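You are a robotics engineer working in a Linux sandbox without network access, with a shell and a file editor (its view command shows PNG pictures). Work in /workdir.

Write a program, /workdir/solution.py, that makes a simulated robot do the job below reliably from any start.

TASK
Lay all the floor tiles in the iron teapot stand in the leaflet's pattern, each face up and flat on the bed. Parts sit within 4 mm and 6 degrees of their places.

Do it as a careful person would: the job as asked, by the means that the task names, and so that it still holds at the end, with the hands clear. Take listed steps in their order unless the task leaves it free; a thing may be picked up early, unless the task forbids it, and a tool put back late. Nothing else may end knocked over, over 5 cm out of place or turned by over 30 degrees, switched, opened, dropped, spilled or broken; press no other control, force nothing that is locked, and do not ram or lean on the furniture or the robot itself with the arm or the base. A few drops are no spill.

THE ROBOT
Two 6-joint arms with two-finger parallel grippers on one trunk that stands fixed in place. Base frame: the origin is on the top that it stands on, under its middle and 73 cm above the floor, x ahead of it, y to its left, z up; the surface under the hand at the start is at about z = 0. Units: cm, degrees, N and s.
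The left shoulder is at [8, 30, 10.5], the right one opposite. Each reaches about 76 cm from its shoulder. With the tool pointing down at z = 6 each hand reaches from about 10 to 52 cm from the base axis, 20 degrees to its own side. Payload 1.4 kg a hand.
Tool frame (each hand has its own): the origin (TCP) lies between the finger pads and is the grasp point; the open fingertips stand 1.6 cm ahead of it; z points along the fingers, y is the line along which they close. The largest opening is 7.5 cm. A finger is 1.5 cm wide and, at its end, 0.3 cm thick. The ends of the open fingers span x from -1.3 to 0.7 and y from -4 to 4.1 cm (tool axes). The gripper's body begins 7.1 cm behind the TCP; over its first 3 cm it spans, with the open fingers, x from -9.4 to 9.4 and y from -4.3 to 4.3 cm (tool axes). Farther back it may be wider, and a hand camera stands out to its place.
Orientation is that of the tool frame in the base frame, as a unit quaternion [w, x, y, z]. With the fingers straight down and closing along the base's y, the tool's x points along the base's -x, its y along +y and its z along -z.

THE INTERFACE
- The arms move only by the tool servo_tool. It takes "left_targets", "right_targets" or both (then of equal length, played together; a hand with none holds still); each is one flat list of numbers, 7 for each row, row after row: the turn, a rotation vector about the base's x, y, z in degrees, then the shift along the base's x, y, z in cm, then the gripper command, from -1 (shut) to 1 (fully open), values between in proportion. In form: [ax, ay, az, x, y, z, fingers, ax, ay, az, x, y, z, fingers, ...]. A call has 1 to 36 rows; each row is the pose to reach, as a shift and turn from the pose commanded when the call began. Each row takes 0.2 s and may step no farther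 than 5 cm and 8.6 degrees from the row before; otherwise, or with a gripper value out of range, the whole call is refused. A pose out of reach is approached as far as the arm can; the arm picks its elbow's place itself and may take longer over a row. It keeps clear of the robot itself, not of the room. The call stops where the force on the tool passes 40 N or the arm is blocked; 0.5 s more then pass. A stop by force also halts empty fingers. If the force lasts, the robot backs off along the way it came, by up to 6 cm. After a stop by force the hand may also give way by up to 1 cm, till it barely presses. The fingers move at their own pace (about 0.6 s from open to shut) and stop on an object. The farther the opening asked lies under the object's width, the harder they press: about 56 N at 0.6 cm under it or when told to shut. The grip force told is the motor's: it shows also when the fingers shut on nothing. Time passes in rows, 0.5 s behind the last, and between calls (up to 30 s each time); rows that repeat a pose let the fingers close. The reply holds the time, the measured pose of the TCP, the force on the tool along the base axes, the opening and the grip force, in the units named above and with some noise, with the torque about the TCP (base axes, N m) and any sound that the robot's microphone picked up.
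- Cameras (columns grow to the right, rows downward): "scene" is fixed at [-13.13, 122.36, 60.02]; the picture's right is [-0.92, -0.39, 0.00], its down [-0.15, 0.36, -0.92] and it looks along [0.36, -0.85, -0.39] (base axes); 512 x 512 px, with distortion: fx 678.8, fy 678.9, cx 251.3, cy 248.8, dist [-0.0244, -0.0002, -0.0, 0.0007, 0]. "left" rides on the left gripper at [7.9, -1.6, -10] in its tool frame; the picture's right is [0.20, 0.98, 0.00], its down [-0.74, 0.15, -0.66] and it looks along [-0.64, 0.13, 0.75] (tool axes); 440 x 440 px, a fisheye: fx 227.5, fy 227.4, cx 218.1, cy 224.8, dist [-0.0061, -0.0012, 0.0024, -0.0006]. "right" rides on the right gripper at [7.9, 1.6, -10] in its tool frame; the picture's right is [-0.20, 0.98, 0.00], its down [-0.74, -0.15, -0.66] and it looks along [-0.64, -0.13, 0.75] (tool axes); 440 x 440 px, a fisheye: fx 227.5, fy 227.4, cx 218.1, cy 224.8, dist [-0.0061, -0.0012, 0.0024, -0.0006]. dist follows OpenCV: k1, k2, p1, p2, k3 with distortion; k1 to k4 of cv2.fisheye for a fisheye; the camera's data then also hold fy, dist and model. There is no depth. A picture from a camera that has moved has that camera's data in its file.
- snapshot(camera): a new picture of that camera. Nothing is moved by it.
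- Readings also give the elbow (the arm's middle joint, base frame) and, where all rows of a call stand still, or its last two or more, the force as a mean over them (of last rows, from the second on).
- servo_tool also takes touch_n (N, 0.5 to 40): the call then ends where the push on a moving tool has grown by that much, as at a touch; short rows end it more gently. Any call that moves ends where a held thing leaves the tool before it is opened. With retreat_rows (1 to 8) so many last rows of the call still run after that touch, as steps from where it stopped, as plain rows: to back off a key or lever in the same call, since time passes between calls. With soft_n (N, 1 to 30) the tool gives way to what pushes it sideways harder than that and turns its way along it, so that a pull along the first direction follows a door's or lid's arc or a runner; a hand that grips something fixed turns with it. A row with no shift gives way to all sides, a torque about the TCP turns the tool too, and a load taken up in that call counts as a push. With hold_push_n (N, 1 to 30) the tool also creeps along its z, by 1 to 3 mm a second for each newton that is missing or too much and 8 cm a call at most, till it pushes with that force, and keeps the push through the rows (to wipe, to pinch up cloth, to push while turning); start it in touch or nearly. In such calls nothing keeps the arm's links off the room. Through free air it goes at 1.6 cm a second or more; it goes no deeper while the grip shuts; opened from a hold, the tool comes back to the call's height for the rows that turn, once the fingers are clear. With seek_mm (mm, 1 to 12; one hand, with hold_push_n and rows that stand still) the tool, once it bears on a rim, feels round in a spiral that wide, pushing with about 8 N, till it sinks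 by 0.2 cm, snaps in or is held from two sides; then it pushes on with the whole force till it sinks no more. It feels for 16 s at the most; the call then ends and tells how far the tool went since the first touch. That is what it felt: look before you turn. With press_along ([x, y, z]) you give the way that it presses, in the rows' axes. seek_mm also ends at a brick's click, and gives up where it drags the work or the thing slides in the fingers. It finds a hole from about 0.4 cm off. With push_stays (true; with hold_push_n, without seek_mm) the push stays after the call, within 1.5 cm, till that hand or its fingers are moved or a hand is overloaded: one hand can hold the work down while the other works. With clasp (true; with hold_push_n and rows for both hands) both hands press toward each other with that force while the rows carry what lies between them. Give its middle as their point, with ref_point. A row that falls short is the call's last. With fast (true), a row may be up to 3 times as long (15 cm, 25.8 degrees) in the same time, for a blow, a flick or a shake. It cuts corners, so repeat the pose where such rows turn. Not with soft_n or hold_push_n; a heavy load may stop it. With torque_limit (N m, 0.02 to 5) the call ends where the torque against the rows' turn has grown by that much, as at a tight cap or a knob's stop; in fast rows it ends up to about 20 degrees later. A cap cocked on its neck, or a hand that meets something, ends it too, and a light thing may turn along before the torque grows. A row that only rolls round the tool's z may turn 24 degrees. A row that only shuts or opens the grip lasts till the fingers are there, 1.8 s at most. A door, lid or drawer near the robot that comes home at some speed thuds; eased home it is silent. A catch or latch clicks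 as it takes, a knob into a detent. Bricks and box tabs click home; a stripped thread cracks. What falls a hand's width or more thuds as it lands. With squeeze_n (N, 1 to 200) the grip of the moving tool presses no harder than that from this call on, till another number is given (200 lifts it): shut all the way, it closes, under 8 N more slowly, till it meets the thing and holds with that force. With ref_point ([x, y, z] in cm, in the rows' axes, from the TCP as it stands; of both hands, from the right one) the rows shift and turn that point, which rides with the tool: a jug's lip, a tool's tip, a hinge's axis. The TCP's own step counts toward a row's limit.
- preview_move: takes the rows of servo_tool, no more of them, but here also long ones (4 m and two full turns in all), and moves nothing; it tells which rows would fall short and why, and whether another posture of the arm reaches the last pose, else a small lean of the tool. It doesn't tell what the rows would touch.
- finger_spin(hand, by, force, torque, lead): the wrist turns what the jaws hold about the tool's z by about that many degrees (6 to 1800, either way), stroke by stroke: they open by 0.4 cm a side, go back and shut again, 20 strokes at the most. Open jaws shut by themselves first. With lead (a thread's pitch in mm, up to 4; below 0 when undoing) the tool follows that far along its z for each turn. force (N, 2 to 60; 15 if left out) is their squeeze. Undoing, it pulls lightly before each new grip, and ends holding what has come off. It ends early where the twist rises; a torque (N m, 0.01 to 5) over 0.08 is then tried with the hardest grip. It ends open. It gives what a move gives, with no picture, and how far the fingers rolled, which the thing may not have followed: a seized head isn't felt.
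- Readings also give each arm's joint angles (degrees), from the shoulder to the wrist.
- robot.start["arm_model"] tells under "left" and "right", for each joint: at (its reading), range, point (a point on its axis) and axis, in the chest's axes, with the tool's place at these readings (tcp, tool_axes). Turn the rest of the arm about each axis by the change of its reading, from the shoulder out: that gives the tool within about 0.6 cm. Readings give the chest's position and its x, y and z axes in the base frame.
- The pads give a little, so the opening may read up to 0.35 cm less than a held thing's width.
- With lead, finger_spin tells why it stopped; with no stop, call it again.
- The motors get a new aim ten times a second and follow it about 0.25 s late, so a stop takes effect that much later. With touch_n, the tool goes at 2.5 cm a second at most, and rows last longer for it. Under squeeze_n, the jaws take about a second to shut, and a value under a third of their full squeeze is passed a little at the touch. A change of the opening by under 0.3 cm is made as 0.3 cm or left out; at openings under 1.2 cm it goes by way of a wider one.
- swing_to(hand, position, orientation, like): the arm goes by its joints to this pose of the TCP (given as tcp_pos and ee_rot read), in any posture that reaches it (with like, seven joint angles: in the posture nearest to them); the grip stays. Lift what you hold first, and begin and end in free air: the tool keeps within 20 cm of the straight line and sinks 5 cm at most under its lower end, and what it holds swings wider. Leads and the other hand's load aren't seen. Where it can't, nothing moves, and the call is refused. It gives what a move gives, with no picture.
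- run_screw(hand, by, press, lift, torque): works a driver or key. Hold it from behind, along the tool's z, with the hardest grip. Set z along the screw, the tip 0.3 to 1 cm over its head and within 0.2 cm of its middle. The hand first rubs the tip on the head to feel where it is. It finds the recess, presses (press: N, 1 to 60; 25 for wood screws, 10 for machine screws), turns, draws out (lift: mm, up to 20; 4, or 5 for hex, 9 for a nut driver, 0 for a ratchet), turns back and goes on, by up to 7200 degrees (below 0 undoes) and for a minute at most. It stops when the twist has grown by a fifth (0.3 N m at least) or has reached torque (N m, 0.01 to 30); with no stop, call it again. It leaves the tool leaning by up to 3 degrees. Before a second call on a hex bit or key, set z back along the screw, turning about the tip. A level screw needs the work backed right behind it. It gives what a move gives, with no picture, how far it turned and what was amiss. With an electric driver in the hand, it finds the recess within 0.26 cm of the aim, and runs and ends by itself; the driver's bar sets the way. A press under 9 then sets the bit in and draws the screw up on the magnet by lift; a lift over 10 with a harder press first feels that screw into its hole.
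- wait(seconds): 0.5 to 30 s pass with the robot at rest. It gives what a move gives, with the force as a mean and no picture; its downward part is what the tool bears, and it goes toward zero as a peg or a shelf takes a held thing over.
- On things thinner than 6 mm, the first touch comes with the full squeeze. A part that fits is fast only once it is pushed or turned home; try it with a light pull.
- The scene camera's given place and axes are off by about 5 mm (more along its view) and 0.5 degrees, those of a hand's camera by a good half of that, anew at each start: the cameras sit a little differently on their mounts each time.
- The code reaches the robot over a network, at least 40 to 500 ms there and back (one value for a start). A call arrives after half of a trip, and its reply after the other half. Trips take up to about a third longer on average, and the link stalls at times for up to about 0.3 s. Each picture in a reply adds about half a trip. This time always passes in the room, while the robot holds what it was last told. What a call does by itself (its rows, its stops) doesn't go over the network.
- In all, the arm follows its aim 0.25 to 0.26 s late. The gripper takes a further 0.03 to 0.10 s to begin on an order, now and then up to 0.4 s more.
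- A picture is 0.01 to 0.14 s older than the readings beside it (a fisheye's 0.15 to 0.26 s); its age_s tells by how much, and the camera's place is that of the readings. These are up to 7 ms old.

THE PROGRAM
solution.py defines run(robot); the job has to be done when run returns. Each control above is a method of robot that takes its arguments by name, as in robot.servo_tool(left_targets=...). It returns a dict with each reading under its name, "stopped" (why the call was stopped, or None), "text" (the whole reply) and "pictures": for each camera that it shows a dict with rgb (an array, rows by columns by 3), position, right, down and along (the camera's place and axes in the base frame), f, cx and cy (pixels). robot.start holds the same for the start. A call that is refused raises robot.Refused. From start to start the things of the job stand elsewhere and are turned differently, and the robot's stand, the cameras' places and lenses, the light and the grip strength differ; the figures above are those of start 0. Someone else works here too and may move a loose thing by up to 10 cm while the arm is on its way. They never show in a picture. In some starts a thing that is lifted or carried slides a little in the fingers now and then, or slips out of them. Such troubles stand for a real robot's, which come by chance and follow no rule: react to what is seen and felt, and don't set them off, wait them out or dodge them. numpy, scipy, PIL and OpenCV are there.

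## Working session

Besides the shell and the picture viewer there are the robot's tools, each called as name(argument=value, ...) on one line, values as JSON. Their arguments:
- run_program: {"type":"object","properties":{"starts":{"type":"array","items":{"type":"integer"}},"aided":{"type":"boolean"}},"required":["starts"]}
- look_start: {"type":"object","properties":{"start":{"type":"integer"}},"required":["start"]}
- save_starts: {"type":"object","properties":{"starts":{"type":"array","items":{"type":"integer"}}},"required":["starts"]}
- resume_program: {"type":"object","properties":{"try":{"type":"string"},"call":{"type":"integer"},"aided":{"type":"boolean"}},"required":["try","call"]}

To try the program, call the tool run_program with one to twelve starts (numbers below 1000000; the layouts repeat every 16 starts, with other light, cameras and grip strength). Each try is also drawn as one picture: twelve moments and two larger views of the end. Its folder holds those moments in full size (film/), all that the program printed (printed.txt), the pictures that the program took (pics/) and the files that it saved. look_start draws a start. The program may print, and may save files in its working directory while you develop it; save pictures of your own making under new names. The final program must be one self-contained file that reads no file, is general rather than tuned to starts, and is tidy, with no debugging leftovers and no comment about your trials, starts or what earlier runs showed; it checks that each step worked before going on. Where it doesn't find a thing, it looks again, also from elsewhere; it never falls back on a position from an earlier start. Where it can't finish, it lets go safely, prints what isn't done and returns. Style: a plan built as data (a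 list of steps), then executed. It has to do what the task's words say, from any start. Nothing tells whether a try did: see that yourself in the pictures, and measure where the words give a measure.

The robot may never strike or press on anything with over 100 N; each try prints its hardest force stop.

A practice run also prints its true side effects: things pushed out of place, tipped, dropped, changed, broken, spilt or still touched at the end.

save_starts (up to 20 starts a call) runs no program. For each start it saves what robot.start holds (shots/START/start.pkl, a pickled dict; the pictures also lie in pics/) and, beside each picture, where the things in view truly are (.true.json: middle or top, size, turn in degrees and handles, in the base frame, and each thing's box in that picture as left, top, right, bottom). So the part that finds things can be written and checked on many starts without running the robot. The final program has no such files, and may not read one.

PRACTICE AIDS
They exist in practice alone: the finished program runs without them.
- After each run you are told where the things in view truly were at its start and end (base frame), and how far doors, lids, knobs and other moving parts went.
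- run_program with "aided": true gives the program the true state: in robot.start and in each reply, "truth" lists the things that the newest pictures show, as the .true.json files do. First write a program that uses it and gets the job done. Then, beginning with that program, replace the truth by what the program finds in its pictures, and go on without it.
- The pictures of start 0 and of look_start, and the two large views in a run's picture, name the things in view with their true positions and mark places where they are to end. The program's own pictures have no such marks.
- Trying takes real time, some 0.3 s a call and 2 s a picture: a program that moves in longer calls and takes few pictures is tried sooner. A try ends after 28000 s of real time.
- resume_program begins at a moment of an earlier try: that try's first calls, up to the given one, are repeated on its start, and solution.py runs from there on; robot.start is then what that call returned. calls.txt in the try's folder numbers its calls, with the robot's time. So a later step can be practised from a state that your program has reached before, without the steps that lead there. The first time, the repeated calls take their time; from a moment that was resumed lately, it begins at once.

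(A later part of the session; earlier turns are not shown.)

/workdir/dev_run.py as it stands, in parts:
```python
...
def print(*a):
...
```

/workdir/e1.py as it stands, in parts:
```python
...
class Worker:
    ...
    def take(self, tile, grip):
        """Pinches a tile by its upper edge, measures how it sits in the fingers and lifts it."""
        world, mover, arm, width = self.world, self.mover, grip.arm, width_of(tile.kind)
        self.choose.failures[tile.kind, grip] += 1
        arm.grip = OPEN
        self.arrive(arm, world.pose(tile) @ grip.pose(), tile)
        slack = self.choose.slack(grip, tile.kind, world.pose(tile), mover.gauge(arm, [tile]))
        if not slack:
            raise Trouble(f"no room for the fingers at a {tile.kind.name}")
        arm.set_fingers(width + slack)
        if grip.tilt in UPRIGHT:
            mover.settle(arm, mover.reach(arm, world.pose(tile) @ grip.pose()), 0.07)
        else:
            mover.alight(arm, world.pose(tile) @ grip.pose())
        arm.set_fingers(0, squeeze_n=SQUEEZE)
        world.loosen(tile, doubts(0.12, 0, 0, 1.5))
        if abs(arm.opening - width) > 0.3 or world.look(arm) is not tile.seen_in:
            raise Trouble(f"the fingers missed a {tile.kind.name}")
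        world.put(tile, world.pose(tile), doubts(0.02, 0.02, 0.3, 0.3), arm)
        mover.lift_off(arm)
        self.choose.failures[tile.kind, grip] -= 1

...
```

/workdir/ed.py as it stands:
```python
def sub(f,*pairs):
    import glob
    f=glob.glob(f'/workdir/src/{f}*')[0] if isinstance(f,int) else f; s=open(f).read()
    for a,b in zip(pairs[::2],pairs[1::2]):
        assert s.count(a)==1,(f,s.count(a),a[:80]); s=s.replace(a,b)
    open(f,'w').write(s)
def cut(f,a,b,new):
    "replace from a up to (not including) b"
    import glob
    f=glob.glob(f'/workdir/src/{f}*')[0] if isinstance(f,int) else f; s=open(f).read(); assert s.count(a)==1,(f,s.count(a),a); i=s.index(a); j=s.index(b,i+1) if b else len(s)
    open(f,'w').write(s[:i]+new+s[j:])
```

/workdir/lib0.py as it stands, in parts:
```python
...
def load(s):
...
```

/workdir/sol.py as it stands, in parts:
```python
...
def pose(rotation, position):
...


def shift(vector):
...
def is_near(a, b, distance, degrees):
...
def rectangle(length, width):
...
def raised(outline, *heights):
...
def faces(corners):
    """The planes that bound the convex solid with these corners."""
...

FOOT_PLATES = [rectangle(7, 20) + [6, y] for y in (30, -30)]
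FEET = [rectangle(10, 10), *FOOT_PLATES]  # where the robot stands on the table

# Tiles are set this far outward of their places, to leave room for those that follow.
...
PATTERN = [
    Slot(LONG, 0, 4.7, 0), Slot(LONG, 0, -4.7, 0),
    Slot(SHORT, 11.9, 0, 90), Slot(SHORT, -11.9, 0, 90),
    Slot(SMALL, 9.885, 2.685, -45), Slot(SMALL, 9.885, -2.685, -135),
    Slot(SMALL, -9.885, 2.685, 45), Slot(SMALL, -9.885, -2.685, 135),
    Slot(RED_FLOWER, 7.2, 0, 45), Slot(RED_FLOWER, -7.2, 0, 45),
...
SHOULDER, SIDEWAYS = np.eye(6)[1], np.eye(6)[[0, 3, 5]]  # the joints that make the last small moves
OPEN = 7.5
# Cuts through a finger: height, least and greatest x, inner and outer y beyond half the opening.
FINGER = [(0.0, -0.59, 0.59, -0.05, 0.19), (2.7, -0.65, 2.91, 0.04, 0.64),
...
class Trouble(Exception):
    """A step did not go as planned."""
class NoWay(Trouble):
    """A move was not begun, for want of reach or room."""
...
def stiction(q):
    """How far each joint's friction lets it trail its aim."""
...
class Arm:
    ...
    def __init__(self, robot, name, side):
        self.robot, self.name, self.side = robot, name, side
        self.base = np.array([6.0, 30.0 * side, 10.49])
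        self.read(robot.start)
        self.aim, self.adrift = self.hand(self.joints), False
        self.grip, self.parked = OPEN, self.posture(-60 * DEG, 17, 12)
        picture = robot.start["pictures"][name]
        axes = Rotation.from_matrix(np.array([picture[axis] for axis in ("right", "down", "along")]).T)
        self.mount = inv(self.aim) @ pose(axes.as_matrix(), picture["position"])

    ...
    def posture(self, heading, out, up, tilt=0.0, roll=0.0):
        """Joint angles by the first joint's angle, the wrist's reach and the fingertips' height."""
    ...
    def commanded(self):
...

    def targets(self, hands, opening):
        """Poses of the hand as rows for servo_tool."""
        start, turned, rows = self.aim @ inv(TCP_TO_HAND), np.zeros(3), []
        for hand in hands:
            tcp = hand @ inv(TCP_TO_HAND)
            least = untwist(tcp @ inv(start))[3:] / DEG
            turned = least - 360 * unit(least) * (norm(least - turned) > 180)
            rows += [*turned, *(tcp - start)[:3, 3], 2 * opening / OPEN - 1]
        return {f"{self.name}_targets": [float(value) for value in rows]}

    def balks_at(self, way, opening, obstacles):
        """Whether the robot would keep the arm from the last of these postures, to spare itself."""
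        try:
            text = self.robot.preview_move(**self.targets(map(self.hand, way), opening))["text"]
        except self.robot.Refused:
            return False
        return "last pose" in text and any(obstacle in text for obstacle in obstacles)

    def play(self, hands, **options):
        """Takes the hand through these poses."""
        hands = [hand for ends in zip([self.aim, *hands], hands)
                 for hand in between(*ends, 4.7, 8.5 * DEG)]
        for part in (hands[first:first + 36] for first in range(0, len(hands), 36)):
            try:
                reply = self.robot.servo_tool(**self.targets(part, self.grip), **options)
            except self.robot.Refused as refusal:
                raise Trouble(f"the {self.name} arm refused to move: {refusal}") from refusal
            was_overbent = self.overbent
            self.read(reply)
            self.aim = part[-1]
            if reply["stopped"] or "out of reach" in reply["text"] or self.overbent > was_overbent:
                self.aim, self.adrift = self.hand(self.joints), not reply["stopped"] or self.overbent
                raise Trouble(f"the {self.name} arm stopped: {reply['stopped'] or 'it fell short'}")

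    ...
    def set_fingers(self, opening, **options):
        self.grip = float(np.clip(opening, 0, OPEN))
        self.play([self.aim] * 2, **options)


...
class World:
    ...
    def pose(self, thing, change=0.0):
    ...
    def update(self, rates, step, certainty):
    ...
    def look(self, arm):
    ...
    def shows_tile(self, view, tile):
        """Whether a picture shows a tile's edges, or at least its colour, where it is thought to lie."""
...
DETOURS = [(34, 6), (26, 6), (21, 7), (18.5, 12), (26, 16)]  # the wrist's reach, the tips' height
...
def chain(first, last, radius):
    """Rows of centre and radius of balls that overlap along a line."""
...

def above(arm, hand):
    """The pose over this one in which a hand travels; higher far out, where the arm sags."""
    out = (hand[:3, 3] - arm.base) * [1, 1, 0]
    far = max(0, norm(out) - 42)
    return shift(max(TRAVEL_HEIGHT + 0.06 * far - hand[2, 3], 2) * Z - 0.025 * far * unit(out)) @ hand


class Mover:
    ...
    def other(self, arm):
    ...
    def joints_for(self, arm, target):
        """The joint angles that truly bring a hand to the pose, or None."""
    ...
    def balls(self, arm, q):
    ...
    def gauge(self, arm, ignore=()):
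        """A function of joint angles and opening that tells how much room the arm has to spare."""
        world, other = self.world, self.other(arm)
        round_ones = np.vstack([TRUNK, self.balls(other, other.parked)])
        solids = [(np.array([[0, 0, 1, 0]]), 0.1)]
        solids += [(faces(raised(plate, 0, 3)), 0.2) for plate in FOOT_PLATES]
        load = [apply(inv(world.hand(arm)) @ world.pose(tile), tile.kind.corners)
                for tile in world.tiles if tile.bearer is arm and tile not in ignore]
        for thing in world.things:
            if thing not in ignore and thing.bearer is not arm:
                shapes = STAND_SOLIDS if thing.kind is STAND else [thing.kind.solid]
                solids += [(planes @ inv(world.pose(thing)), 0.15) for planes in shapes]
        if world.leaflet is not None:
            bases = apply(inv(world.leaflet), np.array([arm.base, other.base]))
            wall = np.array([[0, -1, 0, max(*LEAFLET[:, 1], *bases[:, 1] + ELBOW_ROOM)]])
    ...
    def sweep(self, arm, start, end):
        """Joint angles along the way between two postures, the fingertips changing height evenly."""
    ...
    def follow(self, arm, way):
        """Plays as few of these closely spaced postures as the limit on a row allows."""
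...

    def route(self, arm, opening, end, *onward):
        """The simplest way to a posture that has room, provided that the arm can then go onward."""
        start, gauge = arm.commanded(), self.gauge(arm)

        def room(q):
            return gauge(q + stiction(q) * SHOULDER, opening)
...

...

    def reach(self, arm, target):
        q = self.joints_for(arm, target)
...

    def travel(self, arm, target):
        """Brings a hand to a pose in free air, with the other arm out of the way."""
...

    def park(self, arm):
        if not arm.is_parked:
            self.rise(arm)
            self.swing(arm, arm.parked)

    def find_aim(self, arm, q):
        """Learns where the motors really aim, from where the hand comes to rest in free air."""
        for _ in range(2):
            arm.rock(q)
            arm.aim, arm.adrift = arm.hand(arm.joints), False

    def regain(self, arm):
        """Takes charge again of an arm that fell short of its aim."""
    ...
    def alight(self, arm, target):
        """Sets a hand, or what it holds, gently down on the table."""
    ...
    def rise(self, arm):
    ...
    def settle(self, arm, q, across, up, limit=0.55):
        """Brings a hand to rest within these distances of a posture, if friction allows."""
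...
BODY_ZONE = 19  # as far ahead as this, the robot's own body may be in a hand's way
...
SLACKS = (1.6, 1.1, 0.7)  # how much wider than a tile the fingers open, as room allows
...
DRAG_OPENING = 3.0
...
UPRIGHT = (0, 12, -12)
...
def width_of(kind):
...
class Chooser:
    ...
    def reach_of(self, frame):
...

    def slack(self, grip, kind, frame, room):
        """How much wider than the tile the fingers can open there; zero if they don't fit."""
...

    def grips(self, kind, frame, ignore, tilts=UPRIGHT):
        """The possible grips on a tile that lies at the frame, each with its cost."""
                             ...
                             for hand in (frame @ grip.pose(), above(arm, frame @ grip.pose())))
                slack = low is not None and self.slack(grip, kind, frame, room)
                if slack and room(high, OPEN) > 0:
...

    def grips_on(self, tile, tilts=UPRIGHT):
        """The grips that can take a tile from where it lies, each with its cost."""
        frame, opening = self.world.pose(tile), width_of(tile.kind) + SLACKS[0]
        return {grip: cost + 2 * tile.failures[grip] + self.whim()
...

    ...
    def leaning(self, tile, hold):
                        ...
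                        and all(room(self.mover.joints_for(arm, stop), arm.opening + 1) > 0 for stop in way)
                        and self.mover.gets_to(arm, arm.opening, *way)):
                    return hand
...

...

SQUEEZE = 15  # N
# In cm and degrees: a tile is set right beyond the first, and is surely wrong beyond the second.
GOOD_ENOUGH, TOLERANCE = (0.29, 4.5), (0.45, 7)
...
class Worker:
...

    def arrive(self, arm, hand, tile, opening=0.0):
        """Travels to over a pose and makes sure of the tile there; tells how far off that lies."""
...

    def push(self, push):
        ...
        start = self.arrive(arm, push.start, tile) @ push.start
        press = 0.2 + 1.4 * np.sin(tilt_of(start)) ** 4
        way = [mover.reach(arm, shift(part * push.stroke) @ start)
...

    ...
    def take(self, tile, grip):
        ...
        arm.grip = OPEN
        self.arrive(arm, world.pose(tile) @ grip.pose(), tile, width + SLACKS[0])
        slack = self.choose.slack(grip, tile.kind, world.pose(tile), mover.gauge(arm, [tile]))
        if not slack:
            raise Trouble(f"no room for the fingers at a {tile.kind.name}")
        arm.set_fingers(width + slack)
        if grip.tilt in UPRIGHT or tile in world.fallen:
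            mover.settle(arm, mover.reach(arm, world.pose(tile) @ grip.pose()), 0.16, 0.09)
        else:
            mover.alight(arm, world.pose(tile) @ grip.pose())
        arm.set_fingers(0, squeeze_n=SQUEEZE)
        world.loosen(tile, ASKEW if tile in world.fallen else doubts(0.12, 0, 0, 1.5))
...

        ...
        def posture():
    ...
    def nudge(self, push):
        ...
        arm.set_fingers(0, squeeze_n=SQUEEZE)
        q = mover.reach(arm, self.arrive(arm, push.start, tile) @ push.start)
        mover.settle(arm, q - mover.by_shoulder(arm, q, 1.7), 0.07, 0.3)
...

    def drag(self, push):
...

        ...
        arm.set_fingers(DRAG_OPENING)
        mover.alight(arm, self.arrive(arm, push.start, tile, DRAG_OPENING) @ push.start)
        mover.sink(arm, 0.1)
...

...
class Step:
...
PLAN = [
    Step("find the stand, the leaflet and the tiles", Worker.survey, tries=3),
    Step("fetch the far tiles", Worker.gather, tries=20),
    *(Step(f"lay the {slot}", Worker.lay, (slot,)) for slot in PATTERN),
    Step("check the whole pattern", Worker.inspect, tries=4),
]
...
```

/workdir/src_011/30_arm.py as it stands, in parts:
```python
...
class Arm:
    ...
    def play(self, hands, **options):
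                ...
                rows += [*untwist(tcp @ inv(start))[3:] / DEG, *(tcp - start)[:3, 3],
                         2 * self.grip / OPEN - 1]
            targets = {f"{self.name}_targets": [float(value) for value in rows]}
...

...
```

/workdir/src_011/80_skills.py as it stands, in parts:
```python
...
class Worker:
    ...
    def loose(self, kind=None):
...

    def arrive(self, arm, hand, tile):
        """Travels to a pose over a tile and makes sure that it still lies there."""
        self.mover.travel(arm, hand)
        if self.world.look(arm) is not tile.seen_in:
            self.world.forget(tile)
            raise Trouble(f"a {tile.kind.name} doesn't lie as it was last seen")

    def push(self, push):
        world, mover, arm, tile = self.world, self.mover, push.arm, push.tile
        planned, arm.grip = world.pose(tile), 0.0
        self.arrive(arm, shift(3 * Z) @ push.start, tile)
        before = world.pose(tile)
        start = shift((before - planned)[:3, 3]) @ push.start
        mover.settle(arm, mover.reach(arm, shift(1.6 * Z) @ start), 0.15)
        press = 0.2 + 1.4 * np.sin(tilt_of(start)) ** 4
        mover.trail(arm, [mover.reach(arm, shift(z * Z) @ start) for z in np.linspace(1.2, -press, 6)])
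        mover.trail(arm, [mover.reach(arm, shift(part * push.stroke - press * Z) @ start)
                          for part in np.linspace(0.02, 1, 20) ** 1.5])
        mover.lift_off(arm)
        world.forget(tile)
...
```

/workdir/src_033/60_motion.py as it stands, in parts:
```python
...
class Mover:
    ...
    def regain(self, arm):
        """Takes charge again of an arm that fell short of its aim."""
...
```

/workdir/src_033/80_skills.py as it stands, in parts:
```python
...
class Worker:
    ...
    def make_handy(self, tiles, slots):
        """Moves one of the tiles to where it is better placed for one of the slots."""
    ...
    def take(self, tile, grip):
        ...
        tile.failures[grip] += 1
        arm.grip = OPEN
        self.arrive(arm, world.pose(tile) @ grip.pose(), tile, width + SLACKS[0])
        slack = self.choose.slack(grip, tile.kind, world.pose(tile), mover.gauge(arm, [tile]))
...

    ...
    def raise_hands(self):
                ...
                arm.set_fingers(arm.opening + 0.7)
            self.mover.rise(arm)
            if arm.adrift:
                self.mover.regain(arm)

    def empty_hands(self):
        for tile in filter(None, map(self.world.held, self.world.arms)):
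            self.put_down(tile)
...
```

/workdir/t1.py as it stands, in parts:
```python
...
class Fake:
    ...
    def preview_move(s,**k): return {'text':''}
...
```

```bash
cd /workdir && python3 - <<'EOF'
from ed import *
sub(20,'''FOOT_PLATES = [rectangle(7, 20) + [6, y] for y in (30, -30)]
FEET = [rectangle(10, 10), *FOOT_PLATES]  # where the robot stands on the table
''','''# Where the robot stands on the table.
FEET = [rectangle(10, 10), *(rectangle(7, 20) + [6, y] for y in (30, -30))]
''')
sub(30,'''        self.aim, self.adrift = self.hand(self.joints), False
        self.grip, self.parked''','''        self.aim, self.adrift, self.ways = self.hand(self.joints), False, []
        self.grip, self.parked''',
'def targets(self, hands, opening):','def targets(self, hands):',
'2 * opening / OPEN - 1]','2 * self.grip / OPEN - 1]',
'self.targets(part, self.grip)','self.targets(part)',
'''            if reply["stopped"] or "out of reach" in reply["text"] or self.overbent > was_overbent:
''','''            ended_short = "out of reach" in reply["text"] and f" {len(part)} (row" in reply["text"]
            if reply["stopped"] or ended_short or self.overbent > was_overbent:
''')
cut(30,'    def balks_at(','    def play(','''    def balks_at(self, way, *onward):
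        """Whether the robot, as it stands, would keep the arm from a way in order to spare itself."""
        hands = map(self.hand, [*way[::len(way) // 24 + 1], way[-1], *onward])
        try:
            return "would meet" in self.robot.preview_move(**self.targets(hands))["text"]
        except self.robot.Refused:
            return False

''')
cut(60,'TRUNK = ','\n\n\ndef above','''TRUNK = np.vstack([chain((-1.2, 0, 10.5), (-15.9, 0, 54.5), 2.5), chain((0, 0, 4), (0, 0, 8), 4.0), [0, 0, 1, 5.4],
                   *(chain((6, y, 1), (6, y, 6), 4.2) for y in (30, -30)),
                   *(chain((6, y - 7, 1), (6, y + 7, 1), 4.9) for y in (30, -30))])''')
sub(60,'self.balls(other, other.parked)])','self.balls(other, other.parked) + [0, 0, 0, 0.5]])',
'''        solids += [(faces(raised(plate, 0, 3)), 0.2) for plate in FOOT_PLATES]
''','')
cut(60,'    def route(','    def reach(','''    def routes(self, arm, end):
        """The ways to a posture that have room: the simplest first, the tight ones last."""
        start, gauge, tight = arm.commanded(), self.gauge(arm), {}

        def room(q):
            return gauge(q + stiction(q) * SHOULDER, min(max(arm.grip, arm.opening), OPEN))
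        enough = min(0.3, room(start) - 0.3, room(end) - 0.3)
        for stops in [[], *([arm.posture(q[0], out, up, roll=q[5]) for q in (start, end)]
                            for out, up in DETOURS)]:
            stops = [start, *stops, end]
            way = np.vstack([self.sweep(arm, a, b) for a, b in zip(stops, stops[1:])])
            least = min(map(room, way))
            if least >= enough:
                yield way
            elif least >= -0.5:
                tight[-least] = way
        yield from map(tight.get, sorted(tight))

    def gets_to(self, arm, opening, *hands):
        """Whether a hand can come down to the first of these poses and pass through the others.

        The other arm is parked and the fingers are set to the opening, for the robot to judge by.
        """
        self.park(self.other(arm))
        if arm.grip != opening:
            arm.set_fingers(opening, squeeze_n=SQUEEZE)
        try:
            end, *onward = (self.reach(arm, hand) for hand in (above(arm, hands[0]), *hands))
        except NoWay:
            return False
        return not all(arm.balks_at(way, *onward) for way in islice(self.routes(arm, end), 2))

    def swing(self, arm, end):
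        for way in self.routes(arm, end):
            if not arm.balks_at(way):
                arm.ways.append(way)
                return self.follow(arm, way)
        raise NoWay(f"the {arm.name} arm has no free way")

''')
cut(60,'    def park(','    def find_aim(','''    def park(self, arm):
        """Folds an arm up; where it has no free way, it first backs out as it came."""
        while not arm.is_parked:
            self.rise(arm)
            try:
                return self.swing(arm, arm.parked)
            except NoWay:
                if not arm.ways:
                    raise
                self.follow(arm, arm.ways.pop()[::-1])

''')
sub(30,'OPEN = 7.5\n','OPEN, SQUEEZE = 7.5, 15  # cm and N\n')
sub(80,'SQUEEZE = 15  # N\n','')
cut(70,'    def slack(','    def grips(','''    def slacks(self, grip, kind, frame, room):
        """By how much wider than the tile the fingers can open there, the most first."""
        q = self.mover.joints_for(grip.arm, frame @ grip.pose())
        return (more for more in SLACKS if room(q, width_of(kind) + more + 0.3) > 0)

''')
sub(70,'slack = low is not None and self.slack(grip, kind, frame, room)','slack = low is not None and next(self.slacks(grip, kind, frame, room), 0)',
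'width_of(tile.kind) + SLACKS[0]','width_of(tile.kind) + SLACKS[-1]',
'self.mover.gets_to(arm, arm.opening, *way)','self.mover.gets_to(arm, arm.grip, *way)')
cut(80,'    def arrive(','        press = 0.2','''    def arrive(self, arm, hand, tile):
        """Travels to over a pose at a tile and makes sure of the tile; gives the pose, corrected."""
        world, expected = self.world, self.world.pose(tile)
        self.mover.travel(arm, above(arm, hand))
        if not world.shows_tile(world.look(arm), tile):
            tile.trust = 1
            raise Trouble(f"a {tile.kind.name} isn't to be seen where it lay")
        if not is_near(world.pose(tile), expected, 1.0, 10):
            raise Trouble(f"a {tile.kind.name} doesn't lie as it was last seen")
        return shift((world.pose(tile) - expected)[:3, 3]) @ hand

    def push(self, push):
        """Draws the shut fingertips along the table, and a tile before them."""
        world, mover, arm, tile = self.world, self.mover, push.arm, push.thing
        tile.failures.update([arm, push.manner])
        start = self.arrive(arm, push.start, tile)
        if not mover.gets_to(arm, 0, start, shift(push.stroke) @ start):
            raise NoWay(f"the {arm.name} hand can't come down to a {tile.kind.name}")
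''')
sub(80,'''        self.arrive(arm, world.pose(tile) @ grip.pose(), tile, width + SLACKS[0])
        slack = self.choose.slack(grip, tile.kind, world.pose(tile), mover.gauge(arm, [tile]))
        if not slack:
            raise Trouble(f"no room for the fingers at a {tile.kind.name}")
        arm.set_fingers(width + slack)
        if grip.tilt in UPRIGHT or tile in world.fallen:
            mover.settle(arm, mover.reach(arm, world.pose(tile) @ grip.pose()), 0.16, 0.09)
        else:
            mover.alight(arm, world.pose(tile) @ grip.pose())
''','''        self.arrive(arm, world.pose(tile) @ grip.pose(), tile)
        hand = world.pose(tile) @ grip.pose()
        slacks = self.choose.slacks(grip, tile.kind, world.pose(tile), mover.gauge(arm, [tile]))
        if not any(mover.gets_to(arm, width + slack, hand) for slack in slacks):
            raise Trouble(f"no room for the fingers at a {tile.kind.name}")
        if grip.tilt in UPRIGHT or tile in world.fallen:
            mover.settle(arm, mover.reach(arm, hand), 0.16, 0.09)
        else:
            mover.alight(arm, hand)
''',
'mover.reach(arm, self.arrive(arm, push.start, tile) @ push.start)','mover.reach(arm, self.arrive(arm, push.start, tile))',
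'self.arrive(arm, push.start, tile, DRAG_OPENING) @ push.start)','self.arrive(arm, push.start, tile))')
EOF
grep -n "squeeze_n\|set_fingers" src/*.py
```

```text
src/30_arm.py:174:    def set_fingers(self, opening, **options):
src/60_motion.py:125:            arm.set_fingers(opening, squeeze_n=SQUEEZE)
src/80_skills.py:52:                arm.set_fingers(OPEN)
src/80_skills.py:177:            push.arm.set_fingers(0, squeeze_n=SQUEEZE)
src/80_skills.py:201:        arm.set_fingers(0, squeeze_n=SQUEEZE)
src/80_skills.py:222:        arm.set_fingers(arm.opening + 0.7)
src/80_skills.py:224:        arm.set_fingers(OPEN)
src/80_skills.py:353:        arm.set_fingers(0, squeeze_n=SQUEEZE)
src/80_skills.py:367:        arm.set_fingers(DRAG_OPENING)
src/80_skills.py:372:            arm.set_fingers(arm.grip + 0.32)
src/80_skills.py:379:        arm.set_fingers(OPEN)
src/80_skills.py:463:            taker.set_fingers(0, squeeze_n=SQUEEZE)
src/80_skills.py:468:            mover.other(tile.bearer).set_fingers(OPEN)
src/80_skills.py:481:            arm.set_fingers(arm.opening + 1)
src/80_skills.py:497:                arm.set_fingers(0)
src/80_skills.py:501:                arm.set_fingers(arm.opening + 0.7)
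```

```bash
cd /workdir && sed -i 's/, squeeze_n=SQUEEZE)/)/' src/60_motion.py src/80_skills.py && python3 - <<'EOF'
from ed import *
sub(30,'def set_fingers(self, opening, **options):','def set_fingers(self, opening):','self.play([self.aim] * 2, **options)','self.play([self.aim] * 2, squeeze_n=SQUEEZE)')
sub(80,'''        arm.grip = OPEN
        self.arrive(''','''        if arm.grip < width:
            arm.set_fingers(OPEN)
        self.arrive(''',
'''            self.mover.rise(arm)
            if arm.adrift:
                self.mover.regain(arm)
''','''            self.mover.rise(arm)
            if arm.adrift:
                self.mover.regain(arm)
            elif self.world.hand(arm)[0, 3] < BODY_ZONE and not tile:
                self.mover.park(arm)
''')
sub(60,'''        self.park(self.other(arm))
        self.swing(arm, arm.posture(0, 28, 12))
''','''        self.park(self.other(arm))
        self.retreat(arm, arm.posture(0, 28, 12))
''')
cut(60,'    def park(','    def find_aim(','''    def retreat(self, arm, end):
        """Swings an arm to a posture; where it has no free way, it first backs out as it came."""
        while arm.ways:
            try:
                return self.swing(arm, end)
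            except NoWay:
                self.follow(arm, arm.ways.pop()[::-1])
        return self.swing(arm, end)

    def park(self, arm):
        if not arm.is_parked:
            self.rise(arm)
            self.retreat(arm, arm.parked)
            arm.ways.clear()

''')
EOF
cat > dev_near.py <<'EOF'
def _near(s):
    w,c=s.world,s.choose
    for _ in range(12):
        T=sorted((t for t in w.loose() if w.pose(t)[0,3]<14 and c.reach_of(w.pose(t))<20),key=lambda t:c.reach_of(w.pose(t)))
        if not T: return
        s.make_handy(T[:1],[q for q in PATTERN if q.kind is T[0].kind][-1:])
    raise Trouble('loop')
PLAN[1:]=[Step('near',_near)]
EOF
./build.sh dev_log.py dev_run.py dev_near.py && python3 t9.py 033_start156 2>&1 | tail -3; python3 - <<'EOF'
import lib0,numpy as np
for s in [0,17]+list(range(2,16)):
    d,T=lib0.load(s)
    print(s%16,[(t['name'][:7],*np.round(t.get('centre',t.get('top'))[:2],0).tolist()) for t in T if 'tile' in t['name'] and (lambda c:c[0]<14 and np.hypot(c[0]-6,abs(c[1])-30)<20)(t.get('centre',t.get('top')))])
EOF
```

```text
033_start156 16 missing [] extra {} leaflet [ 58.63 -12.56 -88.08] []
   trust 101 [array([-0.4 ,  0.57,  0.36, -0.9 ,  1.29,  0.12]), array([ 1.02,  0.6 ,  0.14, -2.64,  1.19,  0.42])] 170
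0 []
1 []
2 []
3 []
4 [('large t', 13.0, -23.0), ('large t', 7.0, -10.0)]
5 [('small t', 9.0, -16.0), ('flower ', 10.0, -46.0)]
6 [('large t', 7.0, 16.0)]
7 []
8 [('long bo', 7.0, -45.0)]
9 [('large t', 11.0, -15.0), ('flower ', 12.0, -42.0), ('flower ', 1.0, -17.0)]
10 [('short b', 9.0, -48.0), ('flower ', 9.0, -16.0)]
11 [('flower ', 14.0, -15.0)]
12 [('large t', 0.0, 21.0)]
13 [('large t', 7.0, -16.0)]
14 []
15 [('small t', 13.0, 16.0), ('large t', 13.0, 46.0), ('large t', 14.0, -18.0)]
```

run_program(starts=[156,140,92,60,134,118,86,121,141,116])

```text
start 156: the program ran to its end; ended at 220 s after 83 calls; force stops 0; side effects: none; picture: runs/034_start156/film.png
truly, at the start (base frame, cm): iron teapot stand middle [33.4, -6.0, 1.1], turned -91.0 degrees; long border tile middle [44.3, -4.6, 0.6], turned -92.0 degrees; long border tile middle [21.5, -12.9, 0.6], turned -87.0 degrees; short border tile middle [31.9, 18.8, 0.6], turned -1.0 degrees; short border tile middle [40.5, -31.2, 0.6], turned -114.0 degrees; small triangle tile middle [14.9, 3.3, 0.6], turned 104.0 degrees; small triangle tile middle [23.0, 37.5, 0.6], turned 3.0 degrees; small triangle tile middle [8.4, -0.6, 0.6], turned 46.0 degrees; large triangle tile middle [51.5, 26.5, 0.6], turned 137.0 degrees; large triangle tile middle [0.0, 20.6, 0.6], turned 116.0 degrees; large triangle tile middle [36.1, -47.3, 0.6], turned -168.0 degrees; large triangle tile middle [32.2, -36.0, 0.6], turned 92.0 degrees; flower tile middle [51.7, 13.5, 0.6], turned 146.0 degrees; flower tile middle [20.9, -30.8, 0.6], turned 111.0 degrees; flower tile middle [36.3, 35.1, 0.6], turned 49.0 degrees; tile leaflet middle [58.1, -13.3, 13.3], turned -88.0 degrees
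truly, at the end (base frame, cm): iron teapot stand middle [33.4, -6.0, 1.1], turned -91.0 degrees; long border tile middle [44.3, -4.6, 0.6], turned -92.0 degrees; long border tile middle [21.5, -12.9, 0.6], turned -87.0 degrees; short border tile middle [31.9, 18.8, 0.6], turned -1.0 degrees; short border tile middle [40.5, -31.2, 0.6], turned -114.0 degrees; small triangle tile middle [14.9, 3.3, 0.6], turned 104.0 degrees; small triangle tile middle [23.0, 37.5, 0.6], turned 3.0 degrees; small triangle tile middle [16.0, -16.8, 0.6], turned -100.0 degrees; small triangle tile middle [8.4, -0.6, 0.6], turned 46.0 degrees; large triangle tile middle [51.5, 26.5, 0.6], turned 137.0 degrees; large triangle tile middle [0.0, 20.6, 0.6], turned 116.0 degrees; large triangle tile middle [36.1, -47.3, 0.6], turned -168.0 degrees; large triangle tile middle [32.2, -36.0, 0.6], turned 92.0 degrees; flower tile middle [20.9, -30.8, 0.6], turned 111.0 degrees; flower tile middle [36.3, 35.1, 0.6], turned 49.0 degrees
real 1352 cpu 275

start 140: the program ran to its end; ended at 404 s after 154 calls; force stops 0; side effects: none; picture: runs/034_start140/film.png
truly, at the start (base frame, cm): iron teapot stand middle [33.4, -6.0, 1.1], turned -91.0 degrees; long border tile middle [44.3, -4.6, 0.6], turned -92.0 degrees; long border tile middle [21.5, -12.9, 0.6], turned -87.0 degrees; short border tile middle [31.9, 18.8, 0.6], turned -1.0 degrees; short border tile middle [40.5, -31.2, 0.6], turned -114.0 degrees; small triangle tile middle [14.9, 3.3, 0.6], turned 104.0 degrees; small triangle tile middle [23.0, 37.5, 0.6], turned 3.0 degrees; small triangle tile middle [16.0, -16.8, 0.6], turned -100.0 degrees; small triangle tile middle [8.4, -0.6, 0.6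], turned 46.0 degrees; large triangle tile middle [51.5, 26.5, 0.6], turned 137.0 degrees; large triangle tile middle [0.0, 20.6, 0.6], turned 116.0 degrees; large triangle tile middle [36.1, -47.3, 0.6], turned -168.0 degrees; large triangle tile middle [32.2, -36.0, 0.6], turned 92.0 degrees; flower tile middle [51.7, 13.5, 0.6], turned 146.0 degrees; flower tile middle [20.9, -30.8, 0.6], turned 111.0 degrees; flower tile middle [36.3, 35.1, 0.6], turned 49.0 degrees
truly, at the end (base frame, cm): iron teapot stand middle [33.4, -6.0, 1.1], turned -91.0 degrees; long border tile middle [44.3, -4.6, 0.6], turned -92.0 degrees; long border tile middle [21.5, -12.9, 0.6], turned -87.0 degrees; short border tile middle [31.9, 18.8, 0.6], turned -1.0 degrees; short border tile middle [40.5, -31.2, 0.6], turned -114.0 degrees; small triangle tile middle [14.9, 3.3, 0.6], turned 104.0 degrees; small triangle tile middle [23.0, 37.5, 0.6], turned 3.0 degrees; small triangle tile middle [16.0, -16.8, 0.6], turned -100.0 degrees; small triangle tile middle [8.4, -0.6, 0.6], turned 46.0 degrees; large triangle tile middle [51.5, 26.5, 0.6], turned 137.0 degrees; large triangle tile middle [-2.0, 21.3, 0.6], turned 85.0 degrees; large triangle tile middle [36.1, -47.3, 0.6], turned -168.0 degrees; large triangle tile middle [32.2, -36.0, 0.6], turned 92.0 degrees; flower tile middle [51.7, 13.5, 0.6], turned 146.0 degrees; flower tile middle [20.9, -30.8, 0.6], turned 111.0 degrees; flower tile middle [36.3, 35.1, 0.6], turned 49.0 degrees
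56 near: the left hand can't come down to a large triangle
142 take the hands away: the left arm has no free way
154 Not done: take the hands away
real 1543 cpu 367

start 92: the program ran to its end; ended at 364 s after 145 calls; force stops 1, the hardest at 52 N; side effects: none; picture: runs/034_start92/film.png
truly, at the start (base frame, cm): iron teapot stand middle [33.4, -6.0, 1.1], turned -91.0 degrees; long border tile middle [44.3, -4.6, 0.6], turned -92.0 degrees; long border tile middle [21.5, -12.9, 0.6], turned -87.0 degrees; short border tile middle [31.9, 18.8, 0.6], turned -1.0 degrees; short border tile middle [40.5, -31.2, 0.6], turned -114.0 degrees; small triangle tile middle [14.9, 3.3, 0.6], turned 104.0 degrees; small triangle tile middle [23.0, 37.5, 0.6], turned 3.0 degrees; small triangle tile middle [16.0, -16.8, 0.6], turned -100.0 degrees; small triangle tile middle [8.4, -0.6, 0.6], turned 46.0 degrees; large triangle tile middle [51.5, 26.5, 0.6], turned 137.0 degrees; large triangle tile middle [0.0, 20.6, 0.6], turned 116.0 degrees; large triangle tile middle [36.1, -47.3, 0.6], turned -168.0 degrees; large triangle tile middle [32.2, -36.0, 0.6], turned 92.0 degrees; flower tile middle [51.7, 13.5, 0.6], turned 146.0 degrees; flower tile middle [20.9, -30.8, 0.6], turned 111.0 degrees; flower tile middle [36.3, 35.1, 0.6], turned 49.0 degrees
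truly, at the end (base frame, cm): iron teapot stand middle [33.4, -6.0, 1.1], turned -91.0 degrees; long border tile middle [44.3, -4.6, 0.6], turned -92.0 degrees; long border tile middle [21.5, -12.9, 0.6], turned -87.0 degrees; short border tile middle [31.9, 18.8, 0.6], turned -1.0 degrees; short border tile middle [40.5, -31.2, 0.6], turned -114.0 degrees; small triangle tile middle [23.0, 37.5, 0.6], turned 3.0 degrees; small triangle tile middle [16.0, -16.8, 0.6], turned -100.0 degrees; small triangle tile middle [8.4, -0.6, 0.6], turned 46.0 degrees; large triangle tile middle [51.5, 26.5, 0.6], turned 137.0 degrees; large triangle tile middle [-0.8, 22.3, 0.6], turned 85.0 degrees; large triangle tile middle [36.1, -47.3, 0.6], turned -168.0 degrees; large triangle tile middle [32.2, -36.0, 0.6], turned 92.0 degrees; flower tile middle [51.7, 13.5, 0.6], turned 146.0 degrees; flower tile middle [20.9, -30.8, 0.6], turned 111.0 degrees; flower tile middle [36.3, 35.1, 0.6], turned 49.0 degrees
56 near: the left hand can't come down to a large triangle
136 take the hands away: the left arm has no free way
145 Not done: take the hands away
real 1525 cpu 356

start 60: the program ran to its end; ended at 397 s after 151 calls; force stops 0; side effects: none; picture: runs/034_start60/film.png
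truly, at the start (base frame, cm): iron teapot stand middle [33.4, -6.0, 1.1], turned -91.0 degrees; long border tile middle [44.3, -4.6, 0.6], turned -92.0 degrees; long border tile middle [21.5, -12.9, 0.6], turned -87.0 degrees; short border tile middle [31.9, 18.8, 0.6], turned -1.0 degrees; short border tile middle [40.5, -31.2, 0.6], turned -114.0 degrees; small triangle tile middle [23.0, 37.5, 0.6], turned 3.0 degrees; small triangle tile middle [16.0, -16.8, 0.6], turned -100.0 degrees; small triangle tile middle [8.4, -0.6, 0.6], turned 46.0 degrees; large triangle tile middle [51.5, 26.5, 0.6], turned 137.0 degrees; large triangle tile middle [36.1, -47.3, 0.6], turned -168.0 degrees; large triangle tile middle [32.2, -36.0, 0.6], turned 92.0 degrees; flower tile middle [51.7, 13.5, 0.6], turned 146.0 degrees; flower tile middle [20.9, -30.8, 0.6], turned 111.0 degrees; flower tile middle [36.3, 35.1, 0.6], turned 49.0 degrees; tile leaflet middle [58.1, -13.3, 13.3], turned -88.0 degrees
truly, at the end (base frame, cm): iron teapot stand middle [33.4, -6.0, 1.1], turned -91.0 degrees; long border tile middle [44.3, -4.6, 0.6], turned -92.0 degrees; long border tile middle [21.5, -12.9, 0.6], turned -87.0 degrees; short border tile middle [31.9, 18.8, 0.6], turned -1.0 degrees; short border tile middle [40.5, -31.2, 0.6], turned -114.0 degrees; small triangle tile middle [14.9, 3.3, 0.6], turned 104.0 degrees; large triangle tile middle [51.5, 26.5, 0.6], turned 137.0 degrees; large triangle tile middle [0.0, 21.5, 0.6], turned 112.0 degrees; large triangle tile middle [36.1, -47.3, 0.6], turned -168.0 degrees; large triangle tile middle [32.2, -36.0, 0.6], turned 92.0 degrees; flower tile middle [51.7, 13.5, 0.6], turned 146.0 degrees; flower tile middle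 [20.9, -30.8, 0.6], turned 111.0 degrees; flower tile middle [36.3, 35.1, 0.6], turned 49.0 degrees
58 near: the left hand can't come down to a large triangle
139 take the hands away: the left arm has no free way
151 Not done: take the hands away
real 1560 cpu 379

start 134: the program ran to its end; ended at 212 s after 100 calls; force stops 0; side effects: none; picture: runs/034_start134/film.png
truly, at the start (base frame, cm): iron teapot stand middle [32.5, -15.0, 1.1], turned -90.0 degrees; long border tile middle [45.2, -11.5, 0.6], turned -83.0 degrees; long border tile middle [21.1, -16.4, 0.6], turned -101.0 degrees; short border tile middle [28.0, 12.1, 0.6], turned 36.0 degrees; short border tile middle [56.0, -48.7, 0.6], turned 152.0 degrees; small triangle tile middle [16.5, 8.4, 0.6], turned 85.0 degrees; small triangle tile middle [40.0, 4.9, 0.6], turned 160.0 degrees; small triangle tile middle [42.2, -42.2, 0.6], turned 91.0 degrees; small triangle tile middle [17.2, -37.9, 0.6], turned -88.0 degrees; large triangle tile middle [47.2, 13.3, 0.6], turned -114.0 degrees; large triangle tile middle [6.6, 15.9, 0.6], turned 152.0 degrees; large triangle tile middle [52.0, -40.1, 0.6], turned 4.0 degrees; large triangle tile middle [35.4, -42.8, 0.6], turned -93.0 degrees; flower tile middle [9.5, -4.9, 0.6], turned -90.0 degrees; flower tile middle [44.2, -28.1, 0.6], turned -152.0 degrees; flower tile middle [39.1, 29.2, 0.6], turned -139.0 degrees
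truly, at the end (base frame, cm): iron teapot stand middle [32.5, -15.0, 1.1], turned -90.0 degrees; long border tile middle [45.2, -11.5, 0.6], turned -83.0 degrees; long border tile middle [21.1, -16.4, 0.6], turned -101.0 degrees; short border tile middle [28.0, 12.1, 0.6], turned 36.0 degrees; short border tile middle [56.0, -48.7, 0.6], turned 152.0 degrees; small triangle tile middle [16.5, 8.4, 0.6], turned 85.0 degrees; small triangle tile middle [40.0, 4.9, 0.6], turned 160.0 degrees; small triangle tile middle [42.2, -42.2, 0.6], turned 91.0 degrees; small triangle tile middle [17.2, -37.9, 0.6], turned -88.0 degrees; large triangle tile middle [20.3, 0.8, 0.6], turned 166.0 degrees; large triangle tile middle [52.0, -40.1, 0.6], turned 4.0 degrees; large triangle tile middle [35.4, -42.8, 0.6], turned -93.0 degrees; flower tile middle [9.5, -4.9, 0.6], turned -90.0 degrees; flower tile middle [44.2, -28.1, 0.6], turned -152.0 degrees; flower tile middle [39.1, 29.2, 0.6], turned -139.0 degrees
real 1248 cpu 225

start 118: the program ran to its end; ended at 254 s after 101 calls; force stops 0; side effects: none; picture: runs/034_start118/film.png
truly, at the start (base frame, cm): iron teapot stand middle [32.5, -15.0, 1.1], turned -90.0 degrees; long border tile middle [45.2, -11.5, 0.6], turned -83.0 degrees; long border tile middle [21.1, -16.4, 0.6], turned -101.0 degrees; short border tile middle [28.0, 12.1, 0.6], turned 36.0 degrees; short border tile middle [56.0, -48.7, 0.6], turned 152.0 degrees; small triangle tile middle [16.5, 8.4, 0.6], turned 85.0 degrees; small triangle tile middle [40.0, 4.9, 0.6], turned 160.0 degrees; small triangle tile middle [42.2, -42.2, 0.6], turned 91.0 degrees; small triangle tile middle [17.2, -37.9, 0.6],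 turned -88.0 degrees; large triangle tile middle [47.2, 13.3, 0.6], turned -114.0 degrees; large triangle tile middle [6.6, 15.9, 0.6], turned 152.0 degrees; large triangle tile middle [52.0, -40.1, 0.6], turned 4.0 degrees; large triangle tile middle [35.4, -42.8, 0.6], turned -93.0 degrees; flower tile middle [9.5, -4.9, 0.6], turned -90.0 degrees; flower tile middle [44.2, -28.1, 0.6], turned -152.0 degrees; flower tile middle [39.1, 29.2, 0.6], turned -139.0 degrees
truly, at the end (base frame, cm): iron teapot stand middle [32.5, -15.0, 1.1], turned -90.0 degrees; long border tile middle [45.2, -11.5, 0.6], turned -83.0 degrees; long border tile middle [21.1, -16.4, 0.6], turned -101.0 degrees; short border tile middle [28.0, 12.1, 0.6], turned 36.0 degrees; short border tile middle [56.0, -48.7, 0.6], turned 152.0 degrees; small triangle tile middle [16.5, 8.4, 0.6], turned 85.0 degrees; small triangle tile middle [40.0, 4.9, 0.6], turned 160.0 degrees; small triangle tile middle [42.2, -42.2, 0.6], turned 91.0 degrees; small triangle tile middle [17.2, -37.9, 0.6], turned -88.0 degrees; large triangle tile middle [20.4, 1.2, 0.6], turned 165.0 degrees; large triangle tile middle [52.0, -40.1, 0.6], turned 4.0 degrees; large triangle tile middle [35.4, -42.8, 0.6], turned -93.0 degrees; flower tile middle [9.5, -4.9, 0.6], turned -90.0 degrees; flower tile middle [44.2, -28.1, 0.6], turned -152.0 degrees; flower tile middle [39.1, 29.2, 0.6], turned -139.0 degrees
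real 1256 cpu 222

start 86: the program ran to its end; ended at 229 s after 101 calls; force stops 0; side effects: none; picture: runs/034_start86/film.png
truly, at the start (base frame, cm): iron teapot stand middle [32.5, -15.0, 1.1], turned -90.0 degrees; long border tile middle [45.2, -11.5, 0.6], turned -83.0 degrees; long border tile middle [21.1, -16.4, 0.6], turned -101.0 degrees; short border tile middle [28.0, 12.1, 0.6], turned 36.0 degrees; short border tile middle [56.0, -48.7, 0.6], turned 152.0 degrees; small triangle tile middle [16.5, 8.4, 0.6], turned 85.0 degrees; small triangle tile middle [40.0, 4.9, 0.6], turned 160.0 degrees; small triangle tile middle [42.2, -42.2, 0.6], turned 91.0 degrees; small triangle tile middle [17.2, -37.9, 0.6], turned -88.0 degrees; large triangle tile middle [47.2, 13.3, 0.6], turned -114.0 degrees; large triangle tile middle [6.6, 15.9, 0.6], turned 152.0 degrees; large triangle tile middle [52.0, -40.1, 0.6], turned 4.0 degrees; large triangle tile middle [35.4, -42.8, 0.6], turned -93.0 degrees; flower tile middle [9.5, -4.9, 0.6], turned -90.0 degrees; flower tile middle [44.2, -28.1, 0.6], turned -152.0 degrees; flower tile middle [39.1, 29.2, 0.6], turned -139.0 degrees
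truly, at the end (base frame, cm): iron teapot stand middle [32.5, -15.0, 1.1], turned -90.0 degrees; long border tile middle [45.2, -11.5, 0.6], turned -83.0 degrees; long border tile middle [21.1, -16.4, 0.6], turned -101.0 degrees; short border tile middle [28.0, 12.1, 0.6], turned 36.0 degrees; short border tile middle [56.0, -48.7, 0.6], turned 152.0 degrees; small triangle tile middle [16.5, 8.4, 0.6], turned 85.0 degrees; small triangle tile middle [40.0, 4.9, 0.6], turned 160.0 degrees; small triangle tile middle [42.2, -42.2, 0.6], turned 91.0 degrees; small triangle tile middle [17.2, -37.9, 0.6], turned -88.0 degrees; large triangle tile middle [47.2, 13.3, 0.6], turned -114.0 degrees; large triangle tile middle [20.5, 1.1, 0.6], turned 166.0 degrees; large triangle tile middle [52.0, -40.1, 0.6], turned 4.0 degrees; large triangle tile middle [35.4, -42.8, 0.6], turned -93.0 degrees; flower tile middle [9.5, -4.9, 0.6], turned -90.0 degrees; flower tile middle [44.2, -28.1, 0.6], turned -152.0 degrees; flower tile middle [39.1, 29.2, 0.6], turned -139.0 degrees
real 1282 cpu 232

start 121: the program ran to its end; ended at 1824 s after 951 calls; force stops 0; side effects: none; picture: runs/034_start121/film.png
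truly, at the start (base frame, cm): iron teapot stand middle [35.6, -23.7, 1.1], turned -80.0 degrees; long border tile middle [48.2, -38.0, 0.6], turned 90.0 degrees; long border tile middle [20.5, -25.4, 0.6], turned -86.0 degrees; short border tile middle [45.7, 15.7, 0.6], turned 161.0 degrees; short border tile middle [35.6, -51.8, 0.6], turned -89.0 degrees; small triangle tile middle [49.6, 4.4, 0.6], turned 91.0 degrees; small triangle tile middle [24.4, 0.7, 0.6], turned -13.0 degrees; small triangle tile middle [24.9, -67.0, 0.6], turned 142.0 degrees; small triangle tile middle [13.1, -23.4, 0.6], turned -130.0 degrees; large triangle tile middle [22.9, -52.6, 0.6], turned -166.0 degrees; large triangle tile middle [41.8, -57.3, 0.6], turned -90.0 degrees; flower tile middle [27.9, 14.4, 0.6], turned 20.0 degrees; flower tile middle [12.2, -41.7, 0.6], turned -157.0 degrees; flower tile middle [0.6, -17.1, 0.6], turned -33.0 degrees; tile leaflet middle [61.9, -20.9, 13.3], turned -92.0 degrees
truly, at the end (base frame, cm): iron teapot stand middle [36.8, -23.4, 1.1], turned -85.0 degrees; long border tile middle [48.2, -38.0, 0.6], turned 90.0 degrees; long border tile middle [21.5, -25.5, 0.6], turned -91.0 degrees; short border tile middle [45.7, 15.7, 0.6], turned 161.0 degrees; short border tile middle [35.6, -51.8, 0.6], turned -89.0 degrees; small triangle tile middle [49.6, 4.4, 0.6], turned 91.0 degrees; small triangle tile middle [24.4, 0.7, 0.6], turned -13.0 degrees; small triangle tile middle [24.9, -67.0, 0.6], turned 142.0 degrees; small triangle tile middle [15.0, -25.4, 0.6], turned -125.0 degrees; large triangle tile middle [14.4, -4.2, 0.6], turned -127.0 degrees; large triangle tile middle [24.7, -8.2, 0.6], turned -150.0 degrees; large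 triangle tile middle [22.9, -52.6, 0.6], turned -166.0 degrees; large triangle tile middle [41.8, -57.3, 0.6], turned -90.0 degrees; flower tile middle [27.9, 14.4, 0.6], turned 20.0 degrees; flower tile middle [26.7, -40.5, 0.6], turned -157.0 degrees; flower tile middle [19.1, -45.2, 0.6], turned -43.0 degrees
74 near: the fingers missed a small triangle
99 near: the fingers missed a small triangle
real 2714 cpu 861

start 141: the program ran to its end; ended at 243 s after 100 calls; force stops 0; side effects: none; picture: runs/034_start141/film.png
truly, at the start (base frame, cm): iron teapot stand middle [40.3, -15.6, 1.1], turned -47.0 degrees; long border tile middle [55.5, -8.9, 0.6], turned -45.0 degrees; long border tile middle [31.0, -35.6, 0.6], turned 128.0 degrees; short border tile middle [24.4, 5.3, 0.6], turned 89.0 degrees; short border tile middle [35.9, -26.4, 0.6], turned -48.0 degrees; small triangle tile middle [20.8, 17.4, 0.6], turned 71.0 degrees; small triangle tile middle [37.4, 7.3, 0.6], turned 97.0 degrees; small triangle tile middle [60.1, -32.6, 0.6], turned -159.0 degrees; small triangle tile middle [63.4, -22.8, 0.6], turned 63.0 degrees; large triangle tile middle [6.6, -15.7, 0.6], turned -103.0 degrees; large triangle tile middle [10.8, 3.2, 0.6], turned 137.0 degrees; large triangle tile middle [41.0, -49.6, 0.6], turned 60.0 degrees; large triangle tile middle [57.3, -46.3, 0.6], turned -42.0 degrees; flower tile middle [20.5, -4.5, 0.6], turned -43.0 degrees; flower tile middle [66.6, -38.7, 0.6], turned -43.0 degrees; flower tile middle [24.0, -18.0, 0.6], turned 21.0 degrees
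truly, at the end (base frame, cm): iron teapot stand middle [40.3, -15.6, 1.1], turned -47.0 degrees; long border tile middle [55.5, -8.9, 0.6], turned -45.0 degrees; long border tile middle [31.0, -35.6, 0.6], turned 128.0 degrees; short border tile middle [24.4, 5.3, 0.6], turned 89.0 degrees; short border tile middle [35.9, -26.4, 0.6], turned -48.0 degrees; small triangle tile middle [20.8, 17.4, 0.6], turned 71.0 degrees; small triangle tile middle [37.4, 7.3, 0.6], turned 97.0 degrees; small triangle tile middle [60.1, -32.6, 0.6], turned -159.0 degrees; small triangle tile middle [63.4, -22.8, 0.6], turned 63.0 degrees; large triangle tile middle [18.1, -11.8, 0.6], turned -102.0 degrees; large triangle tile middle [10.8, 3.2, 0.6], turned 137.0 degrees; large triangle tile middle [41.0, -49.6, 0.6], turned 60.0 degrees; large triangle tile middle [57.3, -46.3, 0.6], turned -42.0 degrees; flower tile middle [20.5, -4.5, 0.6], turned -43.0 degrees; flower tile middle [66.6, -38.7, 0.6], turned -43.0 degrees; flower tile middle [24.0, -18.0, 0.6], turned 21.0 degrees
real 1131 cpu 198

start 116: the program ran to its end; ended at 301 s after 135 calls; force stops 0; side effects: none; picture: runs/034_start116/film.png
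truly, at the start (base frame, cm): iron teapot stand middle [39.9, -21.1, 1.1], turned -45.0 degrees; long border tile middle [49.0, -15.6, 0.6], turned 139.0 degrees; long border tile middle [35.7, -49.0, 0.6], turned -29.0 degrees; short border tile middle [24.2, 10.5, 0.6], turned -170.0 degrees; short border tile middle [57.6, -41.3, 0.6], turned 100.0 degrees; small triangle tile middle [20.3, -27.3, 0.6], turned -173.0 degrees; small triangle tile middle [21.8, -0.5, 0.6], turned -156.0 degrees; small triangle tile middle [46.4, -46.8, 0.6], turned -70.0 degrees; small triangle tile middle [32.5, -31.0, 0.6], turned 88.0 degrees; large triangle tile middle [13.2, -22.9, 0.6], turned -153.0 degrees; large triangle tile middle [7.1, -10.4, 0.6], turned 20.0 degrees; large triangle tile middle [73.7, -32.4, 0.6], turned -28.0 degrees; large triangle tile middle [51.8, -51.9, 0.6], turned 12.0 degrees; flower tile middle [36.0, 8.8, 0.6], turned 115.0 degrees; flower tile middle [38.0, -37.5, 0.6], turned -14.0 degrees; flower tile middle [9.0, 3.2, 0.6], turned 147.0 degrees
truly, at the end (base frame, cm): iron teapot stand middle [39.9, -21.1, 1.1], turned -45.0 degrees; long border tile middle [49.0, -15.6, 0.6], turned 139.0 degrees; long border tile middle [35.7, -49.0, 0.6], turned -29.0 degrees; short border tile middle [24.2, 10.5, 0.6], turned -170.0 degrees; short border tile middle [57.6, -41.3, 0.6], turned 100.0 degrees; small triangle tile middle [20.3, -27.3, 0.6], turned -173.0 degrees; small triangle tile middle [21.8, -0.5, 0.6], turned -156.0 degrees; small triangle tile middle [46.4, -46.8, 0.6], turned -70.0 degrees; small triangle tile middle [32.5, -31.0, 0.6], turned 88.0 degrees; large triangle tile middle [20.5, -4.8, 0.6], turned -4.0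 degrees; large triangle tile middle [20.2, -12.5, 0.6], turned 140.0 degrees; large triangle tile middle [73.7, -32.4, 0.6], turned -28.0 degrees; large triangle tile middle [51.8, -51.9, 0.6], turned 12.0 degrees; flower tile middle [36.0, 8.8, 0.6], turned 115.0 degrees; flower tile middle [38.0, -37.5, 0.6], turned -14.0 degrees; flower tile middle [9.0, 3.2, 0.6], turned 147.0 degrees
real 1284 cpu 226
```

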